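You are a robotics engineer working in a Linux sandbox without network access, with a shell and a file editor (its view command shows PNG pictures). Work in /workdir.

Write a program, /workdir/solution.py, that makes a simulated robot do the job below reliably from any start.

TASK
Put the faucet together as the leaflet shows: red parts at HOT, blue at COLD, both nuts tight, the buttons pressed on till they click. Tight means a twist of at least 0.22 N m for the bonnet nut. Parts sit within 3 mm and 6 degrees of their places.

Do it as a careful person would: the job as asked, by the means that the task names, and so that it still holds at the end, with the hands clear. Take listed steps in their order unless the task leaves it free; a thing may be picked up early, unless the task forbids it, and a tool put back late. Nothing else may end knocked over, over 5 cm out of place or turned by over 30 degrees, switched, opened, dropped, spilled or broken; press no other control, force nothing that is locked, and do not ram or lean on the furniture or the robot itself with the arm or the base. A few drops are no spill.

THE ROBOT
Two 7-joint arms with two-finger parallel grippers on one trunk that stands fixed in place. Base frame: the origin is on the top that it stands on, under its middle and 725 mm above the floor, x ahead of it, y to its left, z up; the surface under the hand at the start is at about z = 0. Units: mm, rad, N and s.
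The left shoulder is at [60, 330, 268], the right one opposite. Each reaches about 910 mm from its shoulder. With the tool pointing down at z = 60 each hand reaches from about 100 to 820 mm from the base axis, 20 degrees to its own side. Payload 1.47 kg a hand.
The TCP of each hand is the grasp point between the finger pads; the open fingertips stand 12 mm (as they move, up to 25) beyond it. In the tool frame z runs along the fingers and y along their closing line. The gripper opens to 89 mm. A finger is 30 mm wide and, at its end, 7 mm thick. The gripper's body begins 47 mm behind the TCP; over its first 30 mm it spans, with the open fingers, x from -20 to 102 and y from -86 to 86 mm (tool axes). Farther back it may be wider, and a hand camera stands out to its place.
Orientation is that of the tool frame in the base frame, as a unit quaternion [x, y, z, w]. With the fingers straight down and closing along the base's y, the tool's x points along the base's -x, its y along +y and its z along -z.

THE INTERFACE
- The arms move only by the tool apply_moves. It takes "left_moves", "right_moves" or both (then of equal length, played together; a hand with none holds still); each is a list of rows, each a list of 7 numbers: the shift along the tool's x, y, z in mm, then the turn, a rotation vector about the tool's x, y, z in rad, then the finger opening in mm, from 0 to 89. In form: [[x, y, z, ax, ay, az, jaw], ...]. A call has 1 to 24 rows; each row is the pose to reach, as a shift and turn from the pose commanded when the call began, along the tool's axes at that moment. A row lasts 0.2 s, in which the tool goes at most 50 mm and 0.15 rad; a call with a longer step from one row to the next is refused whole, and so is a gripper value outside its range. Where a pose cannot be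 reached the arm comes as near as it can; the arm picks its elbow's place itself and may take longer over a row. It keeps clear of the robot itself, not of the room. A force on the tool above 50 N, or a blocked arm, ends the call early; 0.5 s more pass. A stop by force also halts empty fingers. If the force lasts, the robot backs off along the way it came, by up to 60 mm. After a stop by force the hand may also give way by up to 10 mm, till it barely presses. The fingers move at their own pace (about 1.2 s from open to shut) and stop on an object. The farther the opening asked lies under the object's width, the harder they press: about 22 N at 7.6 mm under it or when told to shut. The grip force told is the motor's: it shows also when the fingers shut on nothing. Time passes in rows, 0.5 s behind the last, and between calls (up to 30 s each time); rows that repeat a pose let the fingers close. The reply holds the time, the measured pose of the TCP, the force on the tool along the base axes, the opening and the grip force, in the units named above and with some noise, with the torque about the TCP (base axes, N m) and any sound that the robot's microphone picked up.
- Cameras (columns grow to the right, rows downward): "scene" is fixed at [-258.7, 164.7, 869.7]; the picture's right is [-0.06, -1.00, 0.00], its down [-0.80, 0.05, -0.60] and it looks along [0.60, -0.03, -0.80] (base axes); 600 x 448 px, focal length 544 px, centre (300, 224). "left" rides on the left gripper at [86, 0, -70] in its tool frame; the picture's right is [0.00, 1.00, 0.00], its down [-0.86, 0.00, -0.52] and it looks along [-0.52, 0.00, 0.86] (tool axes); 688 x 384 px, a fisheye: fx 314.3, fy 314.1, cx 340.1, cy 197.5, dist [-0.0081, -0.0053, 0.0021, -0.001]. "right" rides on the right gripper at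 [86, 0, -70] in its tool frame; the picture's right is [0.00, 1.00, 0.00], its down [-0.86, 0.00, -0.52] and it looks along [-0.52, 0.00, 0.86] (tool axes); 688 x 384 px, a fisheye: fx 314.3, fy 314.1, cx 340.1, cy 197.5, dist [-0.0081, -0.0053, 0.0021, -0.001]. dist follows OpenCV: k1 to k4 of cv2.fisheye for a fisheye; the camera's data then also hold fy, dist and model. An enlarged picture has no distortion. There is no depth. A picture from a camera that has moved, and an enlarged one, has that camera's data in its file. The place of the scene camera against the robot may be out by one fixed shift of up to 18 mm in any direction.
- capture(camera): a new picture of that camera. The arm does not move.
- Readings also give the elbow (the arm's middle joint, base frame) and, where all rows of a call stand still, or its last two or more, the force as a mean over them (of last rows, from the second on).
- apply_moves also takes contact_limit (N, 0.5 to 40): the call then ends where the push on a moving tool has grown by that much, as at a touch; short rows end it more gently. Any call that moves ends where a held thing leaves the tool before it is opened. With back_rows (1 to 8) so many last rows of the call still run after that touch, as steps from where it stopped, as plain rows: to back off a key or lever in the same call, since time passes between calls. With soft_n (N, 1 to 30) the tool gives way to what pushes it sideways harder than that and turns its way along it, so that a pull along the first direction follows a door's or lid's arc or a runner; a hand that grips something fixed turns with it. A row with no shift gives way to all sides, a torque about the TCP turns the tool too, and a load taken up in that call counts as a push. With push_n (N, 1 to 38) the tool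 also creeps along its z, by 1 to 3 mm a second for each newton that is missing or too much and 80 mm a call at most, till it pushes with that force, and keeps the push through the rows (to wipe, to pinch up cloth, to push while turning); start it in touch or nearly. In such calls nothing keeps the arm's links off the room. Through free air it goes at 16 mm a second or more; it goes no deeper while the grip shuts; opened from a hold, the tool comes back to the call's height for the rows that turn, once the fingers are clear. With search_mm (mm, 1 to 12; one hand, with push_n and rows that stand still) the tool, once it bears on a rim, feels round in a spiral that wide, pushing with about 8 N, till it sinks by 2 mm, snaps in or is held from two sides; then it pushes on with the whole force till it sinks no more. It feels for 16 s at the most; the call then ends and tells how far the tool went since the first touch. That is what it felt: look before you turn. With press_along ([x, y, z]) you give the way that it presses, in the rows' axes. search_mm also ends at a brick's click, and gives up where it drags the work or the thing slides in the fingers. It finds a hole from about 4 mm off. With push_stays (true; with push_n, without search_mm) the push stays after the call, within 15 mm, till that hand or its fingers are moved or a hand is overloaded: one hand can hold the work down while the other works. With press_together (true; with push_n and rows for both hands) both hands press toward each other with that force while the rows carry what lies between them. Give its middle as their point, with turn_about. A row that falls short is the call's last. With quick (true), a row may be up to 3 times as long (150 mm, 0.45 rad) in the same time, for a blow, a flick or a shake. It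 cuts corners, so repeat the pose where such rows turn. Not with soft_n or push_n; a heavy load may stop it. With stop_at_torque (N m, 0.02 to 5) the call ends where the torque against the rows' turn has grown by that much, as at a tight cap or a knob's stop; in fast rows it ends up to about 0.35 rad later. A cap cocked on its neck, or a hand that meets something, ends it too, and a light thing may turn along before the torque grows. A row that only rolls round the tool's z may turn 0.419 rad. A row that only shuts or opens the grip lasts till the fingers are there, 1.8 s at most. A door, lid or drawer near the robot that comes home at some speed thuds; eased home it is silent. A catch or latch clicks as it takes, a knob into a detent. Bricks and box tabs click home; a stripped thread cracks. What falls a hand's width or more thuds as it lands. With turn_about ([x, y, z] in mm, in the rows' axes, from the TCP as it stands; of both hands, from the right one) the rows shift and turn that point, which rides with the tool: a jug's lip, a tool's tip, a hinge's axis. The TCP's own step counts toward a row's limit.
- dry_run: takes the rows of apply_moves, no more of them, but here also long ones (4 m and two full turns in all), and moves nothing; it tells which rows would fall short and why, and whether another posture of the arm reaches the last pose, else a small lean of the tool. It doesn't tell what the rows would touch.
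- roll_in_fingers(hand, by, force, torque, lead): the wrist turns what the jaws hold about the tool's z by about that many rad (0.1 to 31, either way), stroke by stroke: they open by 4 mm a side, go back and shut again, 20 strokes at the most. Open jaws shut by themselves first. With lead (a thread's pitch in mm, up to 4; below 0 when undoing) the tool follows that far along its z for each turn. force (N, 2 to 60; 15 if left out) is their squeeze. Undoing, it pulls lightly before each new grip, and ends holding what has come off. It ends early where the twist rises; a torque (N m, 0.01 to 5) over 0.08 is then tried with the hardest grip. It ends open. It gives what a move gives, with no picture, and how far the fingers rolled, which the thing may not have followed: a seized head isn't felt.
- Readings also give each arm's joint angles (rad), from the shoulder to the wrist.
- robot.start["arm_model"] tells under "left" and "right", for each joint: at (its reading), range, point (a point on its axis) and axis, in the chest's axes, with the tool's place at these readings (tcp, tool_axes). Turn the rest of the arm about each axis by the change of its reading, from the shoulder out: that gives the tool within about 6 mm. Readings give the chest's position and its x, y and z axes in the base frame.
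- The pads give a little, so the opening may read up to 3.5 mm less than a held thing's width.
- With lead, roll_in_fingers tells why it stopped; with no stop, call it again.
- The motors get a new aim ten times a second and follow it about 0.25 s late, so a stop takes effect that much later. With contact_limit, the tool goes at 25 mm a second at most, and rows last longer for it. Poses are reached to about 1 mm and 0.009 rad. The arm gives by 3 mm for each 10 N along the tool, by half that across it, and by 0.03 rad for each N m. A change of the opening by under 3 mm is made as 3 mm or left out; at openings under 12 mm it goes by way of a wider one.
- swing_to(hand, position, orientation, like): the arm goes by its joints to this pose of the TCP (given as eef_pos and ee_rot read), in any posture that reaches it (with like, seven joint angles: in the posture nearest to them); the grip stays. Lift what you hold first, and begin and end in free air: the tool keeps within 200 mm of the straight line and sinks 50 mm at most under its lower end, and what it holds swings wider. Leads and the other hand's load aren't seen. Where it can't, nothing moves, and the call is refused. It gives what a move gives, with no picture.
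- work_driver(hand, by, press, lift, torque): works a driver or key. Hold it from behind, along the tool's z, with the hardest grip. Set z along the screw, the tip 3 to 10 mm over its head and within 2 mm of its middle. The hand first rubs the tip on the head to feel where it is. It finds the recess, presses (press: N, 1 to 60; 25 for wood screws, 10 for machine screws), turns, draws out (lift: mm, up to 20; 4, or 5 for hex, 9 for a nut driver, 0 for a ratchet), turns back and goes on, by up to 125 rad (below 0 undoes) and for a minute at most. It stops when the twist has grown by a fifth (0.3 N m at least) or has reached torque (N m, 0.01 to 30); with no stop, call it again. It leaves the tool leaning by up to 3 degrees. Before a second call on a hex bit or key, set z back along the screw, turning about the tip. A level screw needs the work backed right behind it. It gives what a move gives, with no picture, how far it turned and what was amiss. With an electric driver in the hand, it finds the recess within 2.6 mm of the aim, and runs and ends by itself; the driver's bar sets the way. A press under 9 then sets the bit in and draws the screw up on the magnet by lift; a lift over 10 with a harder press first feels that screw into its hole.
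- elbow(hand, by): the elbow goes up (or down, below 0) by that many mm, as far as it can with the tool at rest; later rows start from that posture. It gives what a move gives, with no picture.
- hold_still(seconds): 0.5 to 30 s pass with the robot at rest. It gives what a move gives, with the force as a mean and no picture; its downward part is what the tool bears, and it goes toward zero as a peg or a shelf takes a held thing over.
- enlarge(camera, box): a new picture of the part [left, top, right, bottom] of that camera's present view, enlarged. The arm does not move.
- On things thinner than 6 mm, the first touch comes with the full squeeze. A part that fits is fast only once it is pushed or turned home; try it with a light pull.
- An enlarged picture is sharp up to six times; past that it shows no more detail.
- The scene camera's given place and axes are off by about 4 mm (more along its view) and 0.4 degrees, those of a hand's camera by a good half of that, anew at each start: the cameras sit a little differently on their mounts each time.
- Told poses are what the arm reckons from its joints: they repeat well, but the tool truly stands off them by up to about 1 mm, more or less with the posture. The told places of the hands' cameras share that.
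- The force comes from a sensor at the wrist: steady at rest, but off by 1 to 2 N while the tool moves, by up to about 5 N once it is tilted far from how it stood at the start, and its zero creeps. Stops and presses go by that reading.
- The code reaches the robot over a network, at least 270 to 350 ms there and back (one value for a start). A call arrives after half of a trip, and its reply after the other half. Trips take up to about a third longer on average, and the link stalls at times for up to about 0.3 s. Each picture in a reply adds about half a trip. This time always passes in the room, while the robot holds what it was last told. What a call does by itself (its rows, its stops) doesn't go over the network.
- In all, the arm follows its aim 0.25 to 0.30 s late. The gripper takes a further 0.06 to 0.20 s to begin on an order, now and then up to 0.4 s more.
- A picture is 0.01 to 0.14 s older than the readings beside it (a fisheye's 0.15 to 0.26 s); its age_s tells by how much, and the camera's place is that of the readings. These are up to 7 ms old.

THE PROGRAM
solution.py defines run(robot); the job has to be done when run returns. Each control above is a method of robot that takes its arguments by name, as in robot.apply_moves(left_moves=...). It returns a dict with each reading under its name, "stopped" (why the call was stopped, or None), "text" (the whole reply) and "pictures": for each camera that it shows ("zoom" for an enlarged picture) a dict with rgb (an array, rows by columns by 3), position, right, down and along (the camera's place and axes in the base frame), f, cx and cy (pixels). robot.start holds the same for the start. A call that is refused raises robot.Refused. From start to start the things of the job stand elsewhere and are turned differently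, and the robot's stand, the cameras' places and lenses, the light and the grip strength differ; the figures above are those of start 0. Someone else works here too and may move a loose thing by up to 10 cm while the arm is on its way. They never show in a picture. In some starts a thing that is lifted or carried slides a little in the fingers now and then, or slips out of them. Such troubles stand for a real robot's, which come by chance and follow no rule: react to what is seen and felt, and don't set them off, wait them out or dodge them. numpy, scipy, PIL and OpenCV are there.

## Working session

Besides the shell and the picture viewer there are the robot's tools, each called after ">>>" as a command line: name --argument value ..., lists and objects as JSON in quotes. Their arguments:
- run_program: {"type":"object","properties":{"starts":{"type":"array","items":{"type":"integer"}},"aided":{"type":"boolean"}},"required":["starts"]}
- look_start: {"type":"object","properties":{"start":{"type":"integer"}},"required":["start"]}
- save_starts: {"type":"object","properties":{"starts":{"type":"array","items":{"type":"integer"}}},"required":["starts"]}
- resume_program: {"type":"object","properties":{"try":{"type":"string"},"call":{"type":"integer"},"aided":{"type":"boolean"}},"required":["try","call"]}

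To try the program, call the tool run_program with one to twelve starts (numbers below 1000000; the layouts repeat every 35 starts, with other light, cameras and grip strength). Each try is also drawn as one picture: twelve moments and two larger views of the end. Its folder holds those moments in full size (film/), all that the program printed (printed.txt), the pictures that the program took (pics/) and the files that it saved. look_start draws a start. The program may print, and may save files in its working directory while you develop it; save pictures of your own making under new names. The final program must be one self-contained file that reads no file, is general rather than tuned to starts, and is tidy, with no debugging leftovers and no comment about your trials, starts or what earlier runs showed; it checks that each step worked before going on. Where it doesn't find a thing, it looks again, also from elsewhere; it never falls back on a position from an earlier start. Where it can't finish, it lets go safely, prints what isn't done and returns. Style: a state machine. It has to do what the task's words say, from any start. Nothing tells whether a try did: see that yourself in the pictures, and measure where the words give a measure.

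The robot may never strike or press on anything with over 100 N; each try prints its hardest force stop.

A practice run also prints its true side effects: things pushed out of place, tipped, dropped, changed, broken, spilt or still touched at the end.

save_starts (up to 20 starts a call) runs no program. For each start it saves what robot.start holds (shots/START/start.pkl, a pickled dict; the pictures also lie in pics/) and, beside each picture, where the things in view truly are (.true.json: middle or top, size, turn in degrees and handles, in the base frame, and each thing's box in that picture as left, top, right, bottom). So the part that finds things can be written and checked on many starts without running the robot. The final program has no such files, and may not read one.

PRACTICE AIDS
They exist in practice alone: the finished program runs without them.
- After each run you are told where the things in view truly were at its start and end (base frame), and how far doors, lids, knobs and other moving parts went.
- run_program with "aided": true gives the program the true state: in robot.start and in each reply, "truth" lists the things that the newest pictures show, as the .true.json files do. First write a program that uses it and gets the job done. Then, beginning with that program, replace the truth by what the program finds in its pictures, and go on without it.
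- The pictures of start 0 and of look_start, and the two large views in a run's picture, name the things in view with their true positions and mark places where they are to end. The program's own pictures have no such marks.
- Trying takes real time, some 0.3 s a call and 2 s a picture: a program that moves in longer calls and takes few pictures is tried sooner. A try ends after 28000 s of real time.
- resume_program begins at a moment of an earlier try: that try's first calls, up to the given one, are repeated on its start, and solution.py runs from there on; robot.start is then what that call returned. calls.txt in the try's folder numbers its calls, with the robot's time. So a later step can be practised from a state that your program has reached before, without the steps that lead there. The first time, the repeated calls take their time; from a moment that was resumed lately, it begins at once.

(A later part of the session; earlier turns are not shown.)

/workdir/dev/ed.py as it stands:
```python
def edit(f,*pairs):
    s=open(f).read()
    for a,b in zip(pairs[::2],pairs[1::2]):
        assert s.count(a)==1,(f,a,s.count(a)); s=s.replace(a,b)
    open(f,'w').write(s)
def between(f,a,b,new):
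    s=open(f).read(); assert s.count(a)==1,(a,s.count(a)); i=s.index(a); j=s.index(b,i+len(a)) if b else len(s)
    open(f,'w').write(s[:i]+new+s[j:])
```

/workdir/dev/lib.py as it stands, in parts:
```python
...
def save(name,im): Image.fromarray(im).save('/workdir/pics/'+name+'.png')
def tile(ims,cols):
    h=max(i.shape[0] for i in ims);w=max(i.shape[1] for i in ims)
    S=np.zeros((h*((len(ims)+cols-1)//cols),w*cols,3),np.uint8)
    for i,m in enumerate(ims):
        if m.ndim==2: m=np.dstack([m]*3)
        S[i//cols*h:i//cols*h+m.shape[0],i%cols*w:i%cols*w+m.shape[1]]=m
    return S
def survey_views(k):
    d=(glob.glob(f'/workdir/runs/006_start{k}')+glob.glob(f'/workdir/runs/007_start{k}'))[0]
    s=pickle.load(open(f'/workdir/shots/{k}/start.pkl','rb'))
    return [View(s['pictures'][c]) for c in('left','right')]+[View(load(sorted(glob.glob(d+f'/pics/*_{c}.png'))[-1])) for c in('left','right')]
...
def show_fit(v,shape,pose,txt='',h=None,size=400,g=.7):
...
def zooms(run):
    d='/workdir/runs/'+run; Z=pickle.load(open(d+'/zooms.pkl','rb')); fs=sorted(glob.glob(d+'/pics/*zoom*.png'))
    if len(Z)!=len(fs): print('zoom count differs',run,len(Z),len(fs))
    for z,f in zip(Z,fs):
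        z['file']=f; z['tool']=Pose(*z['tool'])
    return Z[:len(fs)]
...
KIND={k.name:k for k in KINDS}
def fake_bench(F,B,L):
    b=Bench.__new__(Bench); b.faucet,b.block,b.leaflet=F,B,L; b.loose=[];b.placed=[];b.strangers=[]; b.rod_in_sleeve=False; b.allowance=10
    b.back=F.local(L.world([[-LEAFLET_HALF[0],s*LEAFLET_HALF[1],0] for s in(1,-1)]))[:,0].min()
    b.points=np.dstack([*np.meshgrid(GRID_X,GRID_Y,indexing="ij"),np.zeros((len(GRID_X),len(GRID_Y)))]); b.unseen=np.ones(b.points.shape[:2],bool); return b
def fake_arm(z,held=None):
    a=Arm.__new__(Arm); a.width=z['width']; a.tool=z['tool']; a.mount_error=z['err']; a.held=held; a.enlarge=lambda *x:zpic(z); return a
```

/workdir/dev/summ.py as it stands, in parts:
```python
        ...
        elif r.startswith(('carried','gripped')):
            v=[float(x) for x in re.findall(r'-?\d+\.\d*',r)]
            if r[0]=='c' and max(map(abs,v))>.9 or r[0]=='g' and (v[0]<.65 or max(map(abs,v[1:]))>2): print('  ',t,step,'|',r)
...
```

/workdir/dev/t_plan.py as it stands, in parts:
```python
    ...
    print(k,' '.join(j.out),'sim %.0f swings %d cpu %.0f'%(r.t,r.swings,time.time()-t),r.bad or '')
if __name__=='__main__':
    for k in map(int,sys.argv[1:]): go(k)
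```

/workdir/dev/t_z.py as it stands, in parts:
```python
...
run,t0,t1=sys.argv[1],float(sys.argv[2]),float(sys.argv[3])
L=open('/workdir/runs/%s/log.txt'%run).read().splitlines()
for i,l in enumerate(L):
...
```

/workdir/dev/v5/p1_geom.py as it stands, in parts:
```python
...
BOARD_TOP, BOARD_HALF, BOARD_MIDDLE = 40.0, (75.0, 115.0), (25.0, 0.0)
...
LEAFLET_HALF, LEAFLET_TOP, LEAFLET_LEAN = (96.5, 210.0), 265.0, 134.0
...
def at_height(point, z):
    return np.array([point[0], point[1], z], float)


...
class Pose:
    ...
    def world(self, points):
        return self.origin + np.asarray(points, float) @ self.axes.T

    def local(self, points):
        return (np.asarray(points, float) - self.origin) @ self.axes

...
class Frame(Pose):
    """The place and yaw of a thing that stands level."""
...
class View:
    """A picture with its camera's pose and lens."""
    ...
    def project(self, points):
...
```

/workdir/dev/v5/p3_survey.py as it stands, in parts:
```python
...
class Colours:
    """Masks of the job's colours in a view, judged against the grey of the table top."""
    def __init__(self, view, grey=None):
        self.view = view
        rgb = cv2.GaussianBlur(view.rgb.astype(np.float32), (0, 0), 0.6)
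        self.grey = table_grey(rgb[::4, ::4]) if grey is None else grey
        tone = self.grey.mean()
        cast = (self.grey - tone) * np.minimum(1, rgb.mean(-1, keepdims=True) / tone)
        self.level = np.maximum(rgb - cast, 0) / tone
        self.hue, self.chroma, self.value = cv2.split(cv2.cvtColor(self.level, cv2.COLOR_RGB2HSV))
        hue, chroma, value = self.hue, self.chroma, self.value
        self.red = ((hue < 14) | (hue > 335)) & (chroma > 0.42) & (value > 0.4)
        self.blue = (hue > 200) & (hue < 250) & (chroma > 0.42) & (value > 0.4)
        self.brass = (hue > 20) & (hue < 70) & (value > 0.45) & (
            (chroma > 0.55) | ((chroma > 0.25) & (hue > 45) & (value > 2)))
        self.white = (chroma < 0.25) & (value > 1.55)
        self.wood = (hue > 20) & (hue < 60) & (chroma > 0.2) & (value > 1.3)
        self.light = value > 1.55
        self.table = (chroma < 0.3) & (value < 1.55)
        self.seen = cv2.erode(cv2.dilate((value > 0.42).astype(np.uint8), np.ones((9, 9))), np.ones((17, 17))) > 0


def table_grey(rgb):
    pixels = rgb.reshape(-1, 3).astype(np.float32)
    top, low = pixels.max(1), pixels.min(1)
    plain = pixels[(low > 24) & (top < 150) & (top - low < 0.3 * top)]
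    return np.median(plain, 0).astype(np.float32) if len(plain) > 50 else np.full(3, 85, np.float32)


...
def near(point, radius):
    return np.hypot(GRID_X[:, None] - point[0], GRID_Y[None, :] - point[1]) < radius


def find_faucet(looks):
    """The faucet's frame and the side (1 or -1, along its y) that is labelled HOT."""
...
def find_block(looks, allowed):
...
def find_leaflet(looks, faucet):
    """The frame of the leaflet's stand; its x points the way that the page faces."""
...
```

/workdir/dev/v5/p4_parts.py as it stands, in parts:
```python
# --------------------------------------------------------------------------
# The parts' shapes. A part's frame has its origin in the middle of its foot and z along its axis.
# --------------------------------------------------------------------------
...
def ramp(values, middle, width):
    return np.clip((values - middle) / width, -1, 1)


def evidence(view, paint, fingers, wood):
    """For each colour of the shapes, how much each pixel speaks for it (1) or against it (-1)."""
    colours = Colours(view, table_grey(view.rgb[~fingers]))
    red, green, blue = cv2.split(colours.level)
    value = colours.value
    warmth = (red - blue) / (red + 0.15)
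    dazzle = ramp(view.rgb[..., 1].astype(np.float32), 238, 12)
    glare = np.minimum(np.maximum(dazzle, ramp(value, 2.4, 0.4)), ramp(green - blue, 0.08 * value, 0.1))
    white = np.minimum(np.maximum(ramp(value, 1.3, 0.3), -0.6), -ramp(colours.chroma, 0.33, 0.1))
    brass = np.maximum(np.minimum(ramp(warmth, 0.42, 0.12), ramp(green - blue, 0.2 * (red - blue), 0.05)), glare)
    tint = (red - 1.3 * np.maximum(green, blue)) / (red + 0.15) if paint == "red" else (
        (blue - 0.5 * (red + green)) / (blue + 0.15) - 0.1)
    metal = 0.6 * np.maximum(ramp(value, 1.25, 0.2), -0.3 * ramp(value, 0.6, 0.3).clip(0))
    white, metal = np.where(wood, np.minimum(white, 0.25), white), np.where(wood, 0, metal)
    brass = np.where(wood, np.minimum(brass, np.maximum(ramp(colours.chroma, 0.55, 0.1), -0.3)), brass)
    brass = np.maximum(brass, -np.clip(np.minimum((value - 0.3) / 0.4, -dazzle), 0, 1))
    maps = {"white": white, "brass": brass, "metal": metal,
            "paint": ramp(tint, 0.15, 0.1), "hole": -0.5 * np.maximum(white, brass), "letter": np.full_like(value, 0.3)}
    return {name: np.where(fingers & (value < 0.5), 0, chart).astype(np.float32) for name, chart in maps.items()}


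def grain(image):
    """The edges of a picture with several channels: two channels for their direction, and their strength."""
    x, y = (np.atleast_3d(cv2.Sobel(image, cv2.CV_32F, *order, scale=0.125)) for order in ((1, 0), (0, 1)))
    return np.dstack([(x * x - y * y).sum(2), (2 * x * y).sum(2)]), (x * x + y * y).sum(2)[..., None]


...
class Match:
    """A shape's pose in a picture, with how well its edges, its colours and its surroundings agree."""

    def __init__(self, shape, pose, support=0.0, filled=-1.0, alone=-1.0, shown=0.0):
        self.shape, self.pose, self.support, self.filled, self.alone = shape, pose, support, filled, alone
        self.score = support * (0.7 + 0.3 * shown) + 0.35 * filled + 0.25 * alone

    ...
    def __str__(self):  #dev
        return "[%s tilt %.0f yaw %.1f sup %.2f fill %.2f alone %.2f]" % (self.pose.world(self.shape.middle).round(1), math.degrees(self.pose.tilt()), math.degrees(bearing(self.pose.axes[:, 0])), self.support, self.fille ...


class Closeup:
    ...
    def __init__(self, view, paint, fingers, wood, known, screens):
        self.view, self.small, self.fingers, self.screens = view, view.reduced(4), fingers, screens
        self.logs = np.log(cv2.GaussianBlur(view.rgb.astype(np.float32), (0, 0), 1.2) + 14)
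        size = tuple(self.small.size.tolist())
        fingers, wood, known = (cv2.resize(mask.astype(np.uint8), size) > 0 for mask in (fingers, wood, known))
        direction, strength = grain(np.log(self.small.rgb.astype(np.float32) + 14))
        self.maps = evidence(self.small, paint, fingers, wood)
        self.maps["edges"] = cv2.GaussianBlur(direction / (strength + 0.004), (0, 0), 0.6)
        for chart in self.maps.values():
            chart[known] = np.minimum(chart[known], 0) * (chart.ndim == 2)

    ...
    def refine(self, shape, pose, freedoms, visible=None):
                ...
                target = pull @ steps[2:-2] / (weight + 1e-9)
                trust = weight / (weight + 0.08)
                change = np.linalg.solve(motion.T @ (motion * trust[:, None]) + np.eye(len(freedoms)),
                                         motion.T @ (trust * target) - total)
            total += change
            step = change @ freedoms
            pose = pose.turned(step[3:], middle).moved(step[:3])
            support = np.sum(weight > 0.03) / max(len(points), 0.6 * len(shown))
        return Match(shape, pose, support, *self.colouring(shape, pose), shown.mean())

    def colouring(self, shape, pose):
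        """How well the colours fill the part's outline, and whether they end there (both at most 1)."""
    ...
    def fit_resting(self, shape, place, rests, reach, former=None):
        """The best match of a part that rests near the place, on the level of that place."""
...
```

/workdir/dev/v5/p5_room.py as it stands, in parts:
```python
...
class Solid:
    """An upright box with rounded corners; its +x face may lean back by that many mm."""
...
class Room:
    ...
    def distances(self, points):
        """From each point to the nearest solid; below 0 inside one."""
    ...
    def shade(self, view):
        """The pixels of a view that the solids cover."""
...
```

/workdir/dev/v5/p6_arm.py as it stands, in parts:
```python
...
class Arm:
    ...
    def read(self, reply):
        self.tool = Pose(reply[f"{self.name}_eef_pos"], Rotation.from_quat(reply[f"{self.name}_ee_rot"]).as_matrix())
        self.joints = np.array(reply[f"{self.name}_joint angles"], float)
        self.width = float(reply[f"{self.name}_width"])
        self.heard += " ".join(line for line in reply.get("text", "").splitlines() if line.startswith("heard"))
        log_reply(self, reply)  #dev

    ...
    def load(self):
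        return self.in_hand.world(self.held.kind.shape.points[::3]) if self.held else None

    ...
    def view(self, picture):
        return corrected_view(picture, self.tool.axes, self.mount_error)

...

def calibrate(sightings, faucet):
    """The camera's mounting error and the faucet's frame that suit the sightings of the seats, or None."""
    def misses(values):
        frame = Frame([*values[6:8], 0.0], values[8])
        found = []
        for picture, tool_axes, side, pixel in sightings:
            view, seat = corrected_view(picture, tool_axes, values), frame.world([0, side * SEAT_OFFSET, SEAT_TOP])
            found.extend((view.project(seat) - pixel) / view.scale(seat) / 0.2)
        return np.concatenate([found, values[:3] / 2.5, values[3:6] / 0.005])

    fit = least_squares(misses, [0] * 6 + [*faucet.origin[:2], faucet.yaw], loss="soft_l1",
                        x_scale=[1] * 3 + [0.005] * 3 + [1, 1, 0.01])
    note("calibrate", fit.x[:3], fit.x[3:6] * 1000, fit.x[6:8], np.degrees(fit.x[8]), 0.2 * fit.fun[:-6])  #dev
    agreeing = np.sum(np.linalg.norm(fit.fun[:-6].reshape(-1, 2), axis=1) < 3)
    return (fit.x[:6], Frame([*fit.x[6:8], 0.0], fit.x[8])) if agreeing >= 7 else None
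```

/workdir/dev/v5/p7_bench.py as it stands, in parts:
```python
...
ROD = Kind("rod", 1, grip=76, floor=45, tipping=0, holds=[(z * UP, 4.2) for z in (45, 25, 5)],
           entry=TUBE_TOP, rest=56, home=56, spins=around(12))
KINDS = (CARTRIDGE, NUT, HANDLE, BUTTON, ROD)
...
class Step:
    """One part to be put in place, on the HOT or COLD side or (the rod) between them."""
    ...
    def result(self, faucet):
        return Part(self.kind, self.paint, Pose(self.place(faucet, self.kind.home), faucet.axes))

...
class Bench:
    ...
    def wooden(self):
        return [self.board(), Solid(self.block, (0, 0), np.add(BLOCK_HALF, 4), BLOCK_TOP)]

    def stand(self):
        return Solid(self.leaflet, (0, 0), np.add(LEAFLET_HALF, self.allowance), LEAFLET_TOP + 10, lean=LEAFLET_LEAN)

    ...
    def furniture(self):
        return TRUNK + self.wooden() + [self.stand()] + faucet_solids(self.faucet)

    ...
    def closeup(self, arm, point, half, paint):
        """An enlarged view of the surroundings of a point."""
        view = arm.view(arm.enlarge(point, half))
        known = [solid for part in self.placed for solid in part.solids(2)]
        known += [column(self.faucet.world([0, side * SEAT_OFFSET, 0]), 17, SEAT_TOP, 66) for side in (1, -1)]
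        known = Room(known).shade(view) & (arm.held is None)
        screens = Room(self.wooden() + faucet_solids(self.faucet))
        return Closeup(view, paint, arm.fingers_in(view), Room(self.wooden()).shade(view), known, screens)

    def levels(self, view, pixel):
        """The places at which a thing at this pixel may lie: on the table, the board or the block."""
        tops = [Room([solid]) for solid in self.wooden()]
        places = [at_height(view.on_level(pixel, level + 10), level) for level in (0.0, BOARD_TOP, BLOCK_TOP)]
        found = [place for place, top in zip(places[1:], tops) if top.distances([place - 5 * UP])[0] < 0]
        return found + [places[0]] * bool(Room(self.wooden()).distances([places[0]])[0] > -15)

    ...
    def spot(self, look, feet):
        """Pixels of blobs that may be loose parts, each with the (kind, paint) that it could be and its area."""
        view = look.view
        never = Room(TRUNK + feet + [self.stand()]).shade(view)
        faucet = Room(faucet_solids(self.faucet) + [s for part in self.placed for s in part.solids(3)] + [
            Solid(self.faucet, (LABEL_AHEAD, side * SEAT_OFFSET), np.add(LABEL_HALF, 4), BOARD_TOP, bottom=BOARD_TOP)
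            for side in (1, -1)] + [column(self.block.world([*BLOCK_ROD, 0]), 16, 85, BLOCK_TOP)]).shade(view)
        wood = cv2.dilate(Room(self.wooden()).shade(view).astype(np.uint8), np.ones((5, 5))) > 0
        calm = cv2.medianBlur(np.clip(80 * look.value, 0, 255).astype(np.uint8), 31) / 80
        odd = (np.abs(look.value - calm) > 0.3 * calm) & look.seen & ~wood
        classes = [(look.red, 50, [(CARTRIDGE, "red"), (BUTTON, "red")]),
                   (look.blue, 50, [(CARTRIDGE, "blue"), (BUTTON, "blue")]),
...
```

```bash
cd /workdir/dev
cat > e_1.py <<'E'
from ed import *
edit('p3_survey.py',
'''def table_grey(rgb):
    pixels = rgb.reshape(-1, 3).astype(np.float32)
    top, low = pixels.max(1), pixels.min(1)
    plain = pixels[(low > 24) & (top < 150) & (top - low < 0.3 * top)]
''','''def table_grey(rgb, ceiling):
    pixels = rgb.reshape(-1, 3).astype(np.float32)
    top, low = pixels.max(1), pixels.min(1)
    plain = pixels[(low > 24) & (top < ceiling) & (top - low < 0.3 * top)]
''',
'table_grey(rgb[::4, ::4]) if','table_grey(rgb[::4, ::4], 150) if')
edit('p4_parts.py',
'colours = Colours(view, table_grey(view.rgb[~fingers]))','colours = Colours(view, table_grey(view.rgb[~fingers & ~wood & ~known], 215))',
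'def evidence(view, paint, fingers, wood):','def evidence(view, paint, fingers, wood, known):',
'ramp(value, 2.4, 0.4)), ramp(green - blue, 0.08 * value, 0.1))','ramp(value, 1.6, 0.3)), ramp(green - blue, 0.08 * value, 0.1))',
'evidence(self.small, paint, fingers, wood)','evidence(self.small, paint, fingers, wood, known)',
'''    def __init__(self, shape, pose, support=0.0, filled=-1.0, alone=-1.0, shown=0.0):
        self.shape, self.pose, self.support, self.filled, self.alone = shape, pose, support, filled, alone
''','''    def __init__(self, shape, pose, support=0.0, filled=-1.0, alone=-1.0, shown=0.0, crown=0.0):
        self.shape, self.pose, self.support, self.filled, self.alone = shape, pose, support, filled, alone
        self.shown, self.crown = shown, crown
''',
'''self.support, self.filled, self.alone)  #dev''','''self.support, self.filled, self.alone) + " shown %.2f crown %.2f" % (self.shown, self.crown)  #dev''',
'''        return Match(shape, pose, support, *self.colouring(shape, pose), shown.mean())''',
'''        head = pose.local(points)[:, 2] > 0.76 * shape.height
        crown = np.sum(weight[head] > 0.03) / max(head.sum(), 10)
        return Match(shape, pose, support, *self.colouring(shape, pose), shown.mean(), crown)''')
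edit('p7_bench.py',
'''        known = Room(known).shade(view) & (arm.held is None)''','''        known = Room(known + [self.stand(-4)]).shade(view) & (arm.held is None)''',
'''    def stand(self):
        return Solid(self.leaflet, (0, 0), np.add(LEAFLET_HALF, self.allowance), LEAFLET_TOP + 10, lean=LEAFLET_LEAN)''',
'''    def stand(self, margin):
        return Solid(self.leaflet, (0, 0), np.add(LEAFLET_HALF, margin), LEAFLET_TOP + margin, lean=LEAFLET_LEAN)''',
'''self.wooden() + [self.stand()] + faucet''','''self.wooden() + [self.stand(self.allowance)] + faucet''',
'''feet + [self.stand()])''','''feet + [self.stand(6)])''')
E
python3 e_1.py
cat > t_replay.py <<'E'
"""t_replay.py kinds part/nparts run...: re-fit the zooms that were used for locate; one line per (zoom, kind, level)"""
from lib import *
import re
def bench_of(run):
    d='/workdir/runs/'+run; fs=[sorted(glob.glob(d+'/pics/*_%s.png'%c)) for c in('left','right')]
    looks=[Colours(View(load(f[i]))) for i in(0,1) for f in fs]
    F,hot=find_faucet(looks); L=find_leaflet(looks,F); B=find_block(looks, near(F.origin, 600) & ~near(F.world([*BOARD_MIDDLE, 0]), 120))
    b=fake_bench(F,B,L); b.hot=hot; b.looks=looks; return b
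def items(run):
    b=bench_of(run); Z={z['n']:z for z in zooms(run)}; L=open('/workdir/runs/%s/log.txt'%run).read().splitlines()
    steps=[Step(k,*s) for k in KINDS[:-1] for s in((b.hot,'HOT'),(-b.hot,'COLD'))]+[Step(ROD,0,'the middle')]; names=[str(s) for s in steps]; state='';pend=[]
    for i,l in enumerate(L):
        p=l.split()
        if p[1]=='STATE':
            state=p[2]; nm=' '.join(p[3:])
            if nm in names: b.placed=[s.result(b.faucet) for s in steps[:names.index(nm)]]
        if p[1]=='calibrate':
            v=[float(x) for x in re.findall(r'-?\d+\.\d*',l)]; b.faucet=Frame([v[7],v[8],0],math.radians(v[9]))
        if p[1]=='zoom' and int(p[2]) in Z:
            ks=[]
            for m in L[i+1:i+14]:
                q=m.split()
                if q[1] not in('locate','leaning'): break
                if q[1]=='locate':
                    k=(KIND[q[3]],q[2]) if q[2] in('red','blue') else (KIND[q[2]],None)
                    if k not in ks: ks.append(k)
            if ks: yield b,state,Z[int(p[2])],ks
if __name__=='__main__':
    want=sys.argv[1].split(','); me,n=map(int,sys.argv[2].split('/')); runs=sorted(d.split('/')[-1] for a in sys.argv[3:] for d in glob.glob('/workdir/runs/'+a))
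    for run in runs[me::n]:
        seen=[]
        for b,state,z,ks in items(run):
            if not any(k.name in want for k,_ in ks): continue
            if state=='search' and sum(np.linalg.norm(z['point']-p)<25 and k==ks[0] for p,k in seen)>=2: continue
            seen.append((z['point'],ks[0]))
            if ks[0][0] is ROD and state=='pick' and z['point'][2]>50: continue
            c=b.closeup(fake_arm(z),z['point'],0,ks[0][1]); hover=state=='pick'
            places=[at_height(z['point'],0 if z['point'][2]<40 else 24 if Room(b.wooden()[1:]).distances([at_height(z['point'],20)])[0]<0 else 40)] if hover else b.levels(c.view,c.view.project(z['point']))
            for (k,paint),pl in itertools.product(ks,places):
                m=c.fit_resting(k.shape,pl,k.shape.rests[k is ROD:],18 if hover else 45 if k is ROD else 25)
                print(run+':%d'%z['n'],state,paint or '-',k.name,int(pl[2]),m,flush=True)
E
export OMP_NUM_THREADS=1; time (timeout 550 python3 t_replay.py rod 0/2 '017_*' > /tmp/r0.txt 2>&1 & timeout 550 python3 t_replay.py rod 1/2 '017_*' > /tmp/r1.txt 2>&1; wait); cat /tmp/r0.txt /tmp/r1.txt | wc -l; cat /tmp/r0.txt /tmp/r1.txt | grep -E 'sup (0.[5-9]|1)|Error' | cut -c1-170
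```

```text
202
017_start39:56 pick - rod 24 [[219.8 -32.3  28.9] tilt 86 yaw -38.8 sup 0.78 fill 0.00 alone 1.00] shown 1.00 crown 0.35
017_start42:69 search - rod 0 [[ 488.3 -234.4    4.9] tilt 86 yaw -68.5 sup 0.66 fill 0.86 alone -0.76] shown 1.00 crown 0.09
017_start42:79 pick - rod 0 [[ 496.6 -177.6    4.9] tilt 86 yaw 158.9 sup 0.52 fill 0.74 alone 0.59] shown 0.91 crown 0.46
017_start42:86 search - rod 0 [[ 481.6 -136.8    4.9] tilt 86 yaw -128.5 sup 0.73 fill 0.73 alone 0.16] shown 1.00 crown 0.19
017_start42:136 pick - rod 0 [[ 503.7 -181.4    4.9] tilt 86 yaw 159.8 sup 0.50 fill 0.58 alone 0.94] shown 0.89 crown 0.49
017_start42:143 search - rod 0 [[ 489.3 -137.4    4.9] tilt 86 yaw -127.8 sup 0.73 fill 0.65 alone 0.88] shown 1.00 crown 0.17
017_start42:192 search - rod 0 [[450.2 185.9   4.9] tilt 86 yaw 145.0 sup 0.50 fill -0.01 alone 1.00] shown 0.93 crown 0.16
017_start42:194 search - rod 0 [[585.7 395.1   4.9] tilt 86 yaw -131.5 sup 0.57 fill -0.20 alone 1.00] shown 1.00 crown 0.57
017_start36:73 search - rod 0 [[682.2 206.3   4.9] tilt 86 yaw -147.8 sup 0.65 fill 0.45 alone 0.97] shown 1.00 crown 0.33
017_start36:77 pick - rod 0 [[683.9 207.3   4.9] tilt 86 yaw -148.5 sup 0.89 fill 0.53 alone 0.93] shown 1.00 crown 0.72
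017_start38:59 search - rod 0 [[378.5 -23.8   4.9] tilt 86 yaw 45.6 sup 0.67 fill -0.12 alone 1.00] shown 0.61 crown 0.25
017_start38:62 search - rod 0 [[335.2  -9.    4.9] tilt 86 yaw 122.5 sup 0.63 fill -0.16 alone 0.92] shown 0.62 crown 0.00
017_start38:63 search - rod 0 [[335.3  -8.9   4.9] tilt 86 yaw 122.3 sup 0.70 fill -0.18 alone 0.93] shown 0.62 crown 0.00
017_start38:72 search - rod 0 [[380.3 -25.5   4.9] tilt 86 yaw 46.1 sup 0.67 fill -0.01 alone 1.00] shown 0.60 crown 0.24
017_start38:76 search - rod 0 [[334.3 -71.7   4.9] tilt 86 yaw -135.9 sup 0.59 fill 0.00 alone 1.00] shown 0.50 crown 0.08
017_start38:80 search - rod 0 [[340.   -4.4   4.9] tilt 86 yaw 113.3 sup 0.78 fill 0.09 alone 0.95] shown 0.64 crown 0.20
017_start38:81 search - rod 0 [[340.2  -4.9   4.9] tilt 86 yaw 113.4 sup 0.76 fill 0.13 alone 0.96] shown 0.64 crown 0.00
017_start38:83 pick - rod 0 [[343.1 -22.6   4.9] tilt 86 yaw 127.3 sup 0.71 fill 0.00 alone 1.00] shown 0.55 crown 0.80
017_start38:88 search - rod 0 [[379.8 -24.7   4.9] tilt 86 yaw 45.9 sup 0.66 fill -0.01 alone 1.00] shown 0.60 crown 0.25
017_start38:117 pick - rod 0 [[344.2 -18.5   4.9] tilt 86 yaw 125.8 sup 0.59 fill -0.02 alone 0.92] shown 0.56 crown 0.60
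017_start38:129 search - rod 0 [[380.3 -25.7   4.9] tilt 86 yaw 46.1 sup 0.65 fill -0.01 alone 1.00] shown 0.60 crown 0.19
017_start38:238 pick - rod 0 [[336.9  -8.2   4.9] tilt 86 yaw -68.5 sup 0.60 fill -0.17 alone 0.98] shown 0.67 crown 0.42
017_start38:241 pick - rod 0 [[196.6 189.2   4.9] tilt 86 yaw 75.8 sup 0.88 fill 0.67 alone 1.00] shown 1.00 crown 0.55
017_start44:66 pick - rod 24 [[562.7 193.2  28.9] tilt 86 yaw -131.4 sup 0.79 fill 0.00 alone 1.00] shown 1.00 crown 0.34
017_start44:69 search - rod 0 [[ 484.2 -104.5    4.9] tilt 86 yaw 45.3 sup 0.75 fill 0.76 alone 0.12] shown 1.00 crown 0.11
017_start44:70 search - rod 0 [[ 415.1 -172.2    4.9] tilt 86 yaw 45.3 sup 0.70 fill 0.75 alone 0.10] shown 1.00 crown 0.12
017_start44:71 search - rod 0 [[578.1 212.3   4.9] tilt 86 yaw 46.9 sup 0.69 fill -0.15 alone 1.00] shown 0.81 crown 0.18
017_start44:73 search - rod 0 [[ 418.3 -169.7    4.9] tilt 86 yaw 44.9 sup 0.72 fill 0.75 alone 0.14] shown 1.00 crown 0.17
017_start44:78 search - rod 0 [[ 398.2 -188.8    4.9] tilt 86 yaw -136.8 sup 0.74 fill 0.74 alone 0.16] shown 1.00 crown 0.22
017_start44:79 pick - rod 0 [[ 402.3 -135.4    4.9] tilt 86 yaw 50.5 sup 0.91 fill 0.52 alone 1.00] shown 1.00 crown 0.77
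real	0m41.622s
user	1m12.349s
sys	0m0.738s
```

```bash
cd /workdir/dev; sed -i 's/known + \[self.stand(-4)\]/known + [self.stand(6)]/' p7_bench.py; cat > t_rod.py <<'E'
from t_replay import *
ims=[]
for run,ns in (('017_start44',(79,69,73,78)),('017_start36',(73,77)),('017_start42',(194,79,143)),('017_start38',(241,65,83))):
    for b,state,z,ks in items(run):
        if z['n'] in ns:
            c=b.closeup(fake_arm(z),z['point'],0,None); m=c.fit_resting(ROD.shape,at_height(z['point'],0),ROD.shape.rests[1:],45 if state=='search' else 18)
            print(run,z['n'],m); ims.append(show_fit(c.view,ROD.shape,m.pose,run+':%d'%z['n'],size=440))
save('w',tile(ims,4))
E
OMP_NUM_THREADS=1 timeout 300 python3 t_rod.py
```

```text
017_start44 69 [[ 406.2 -134.5    4.9] tilt 86 yaw 50.3 sup 0.80 fill 0.39 alone 1.00] shown 1.00 crown 0.53
017_start44 73 [[ 404.  -138.4    4.9] tilt 86 yaw 50.2 sup 0.82 fill -0.09 alone 1.00] shown 1.00 crown 0.57
017_start44 78 [[ 404.  -136.     4.9] tilt 86 yaw 52.6 sup 0.92 fill 0.17 alone 1.00] shown 1.00 crown 0.81
017_start44 79 [[ 402.3 -135.4    4.9] tilt 86 yaw 50.5 sup 0.91 fill 0.53 alone 1.00] shown 1.00 crown 0.77
017_start36 73 [[682.2 206.3   4.9] tilt 86 yaw -147.8 sup 0.65 fill 0.45 alone 0.97] shown 1.00 crown 0.33
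017_start36 77 [[683.9 207.3   4.9] tilt 86 yaw -148.5 sup 0.89 fill 0.53 alone 0.93] shown 1.00 crown 0.72
017_start42 79 [[ 493.9 -176.4    4.9] tilt 86 yaw 158.9 sup 0.48 fill 0.27 alone 0.93] shown 0.93 crown 0.39
017_start42 143 [[ 511.3 -210.     4.9] tilt 86 yaw -38.2 sup 0.37 fill -0.06 alone 1.00] shown 1.00 crown 0.04
017_start42 194 [[585.7 395.1   4.9] tilt 86 yaw -131.5 sup 0.57 fill -0.20 alone 1.00] shown 1.00 crown 0.57
017_start38 65 [[337.8  -1.6   4.9] tilt 86 yaw 113.1 sup 0.82 fill 0.35 alone 0.92] shown 0.66 crown 0.50
017_start38 83 [[343.1 -22.6   4.9] tilt 86 yaw 127.3 sup 0.71 fill 0.00 alone 1.00] shown 0.55 crown 0.80
017_start38 241 [[196.6 189.2   4.9] tilt 86 yaw 75.8 sup 0.88 fill 0.67 alone 1.00] shown 1.00 crown 0.55
```

View /workdir/pics/w.png

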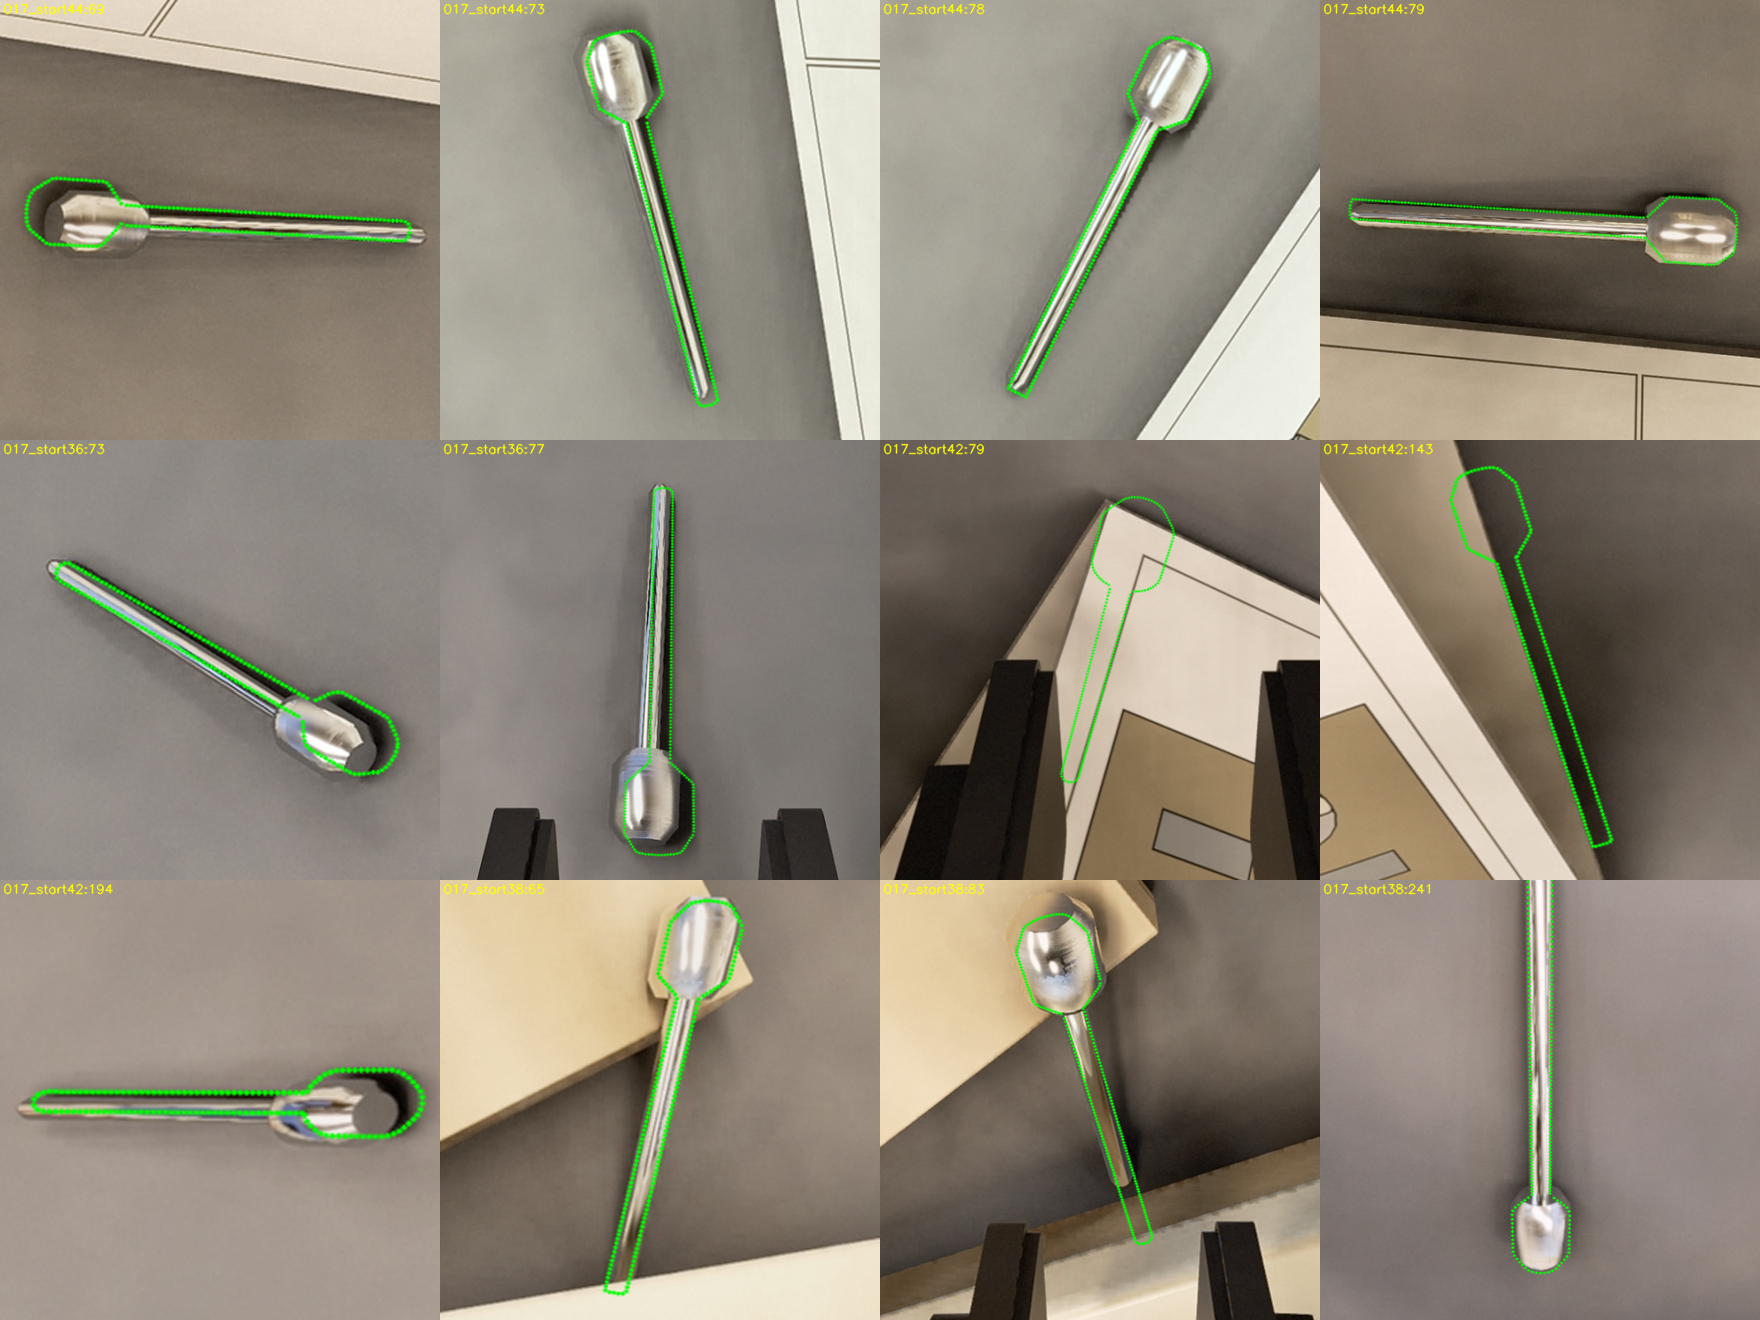

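```bash
cd /workdir/dev; cat > e_2.py <<'E'
from ed import *
edit('p4_parts.py',
'''    metal = 0.6 * np.maximum(ramp(value, 1.25, 0.2), -0.3 * ramp(value, 0.6, 0.3).clip(0))
''','''    streaks = np.sqrt(grain(np.maximum(value, 0.8))[1][..., 0])
    metal = np.maximum(np.maximum(ramp(value, 1.2, 0.15), ramp(streaks, 0.06, 0.05)), -0.5)
''')
E
python3 e_2.py; OMP_NUM_THREADS=1 timeout 300 python3 t_rod.py
```

```text
017_start44 69 [[ 403.5 -137.6    4.9] tilt 86 yaw 50.3 sup 0.80 fill 0.67 alone 0.97] shown 1.00 crown 0.52
017_start44 73 [[ 403.4 -138.     4.9] tilt 86 yaw 52.8 sup 0.78 fill 0.62 alone 1.00] shown 1.00 crown 0.64
017_start44 78 [[ 404.1 -135.9    4.9] tilt 86 yaw 52.6 sup 0.92 fill 0.77 alone 1.00] shown 1.00 crown 0.79
017_start44 79 [[ 402.3 -135.4    4.9] tilt 86 yaw 50.5 sup 0.92 fill 0.64 alone 0.88] shown 1.00 crown 0.78
017_start36 73 [[685.6 210.1   4.9] tilt 86 yaw -150.6 sup 0.78 fill 0.82 alone 0.95] shown 1.00 crown 0.51
017_start36 77 [[685.7 210.3   4.9] tilt 86 yaw -150.7 sup 0.93 fill 0.81 alone 1.00] shown 1.00 crown 0.95
017_start42 79 [[ 494.2 -184.     4.9] tilt 86 yaw 153.8 sup 0.44 fill 0.57 alone 0.86] shown 0.60 crown 0.49
017_start42 143 [[ 514.4 -208.9    4.9] tilt 86 yaw -33.1 sup 0.15 fill -0.39 alone 0.98] shown 1.00 crown 0.06
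017_start42 194 [[586.4 398.    4.9] tilt 86 yaw -132.3 sup 0.64 fill 0.41 alone 0.77] shown 1.00 crown 0.43
017_start38 65 [[343.3 -14.1   4.9] tilt 86 yaw -68.5 sup 0.67 fill 0.66 alone 0.87] shown 0.69 crown 0.09
017_start38 83 [[344.8 -24.8   4.9] tilt 86 yaw -51.3 sup 0.79 fill 0.30 alone 1.00] shown 0.60 crown 0.29
017_start38 241 [[196.6 189.4   4.9] tilt 86 yaw 75.8 sup 0.88 fill 0.90 alone 0.81] shown 1.00 crown 0.55
```

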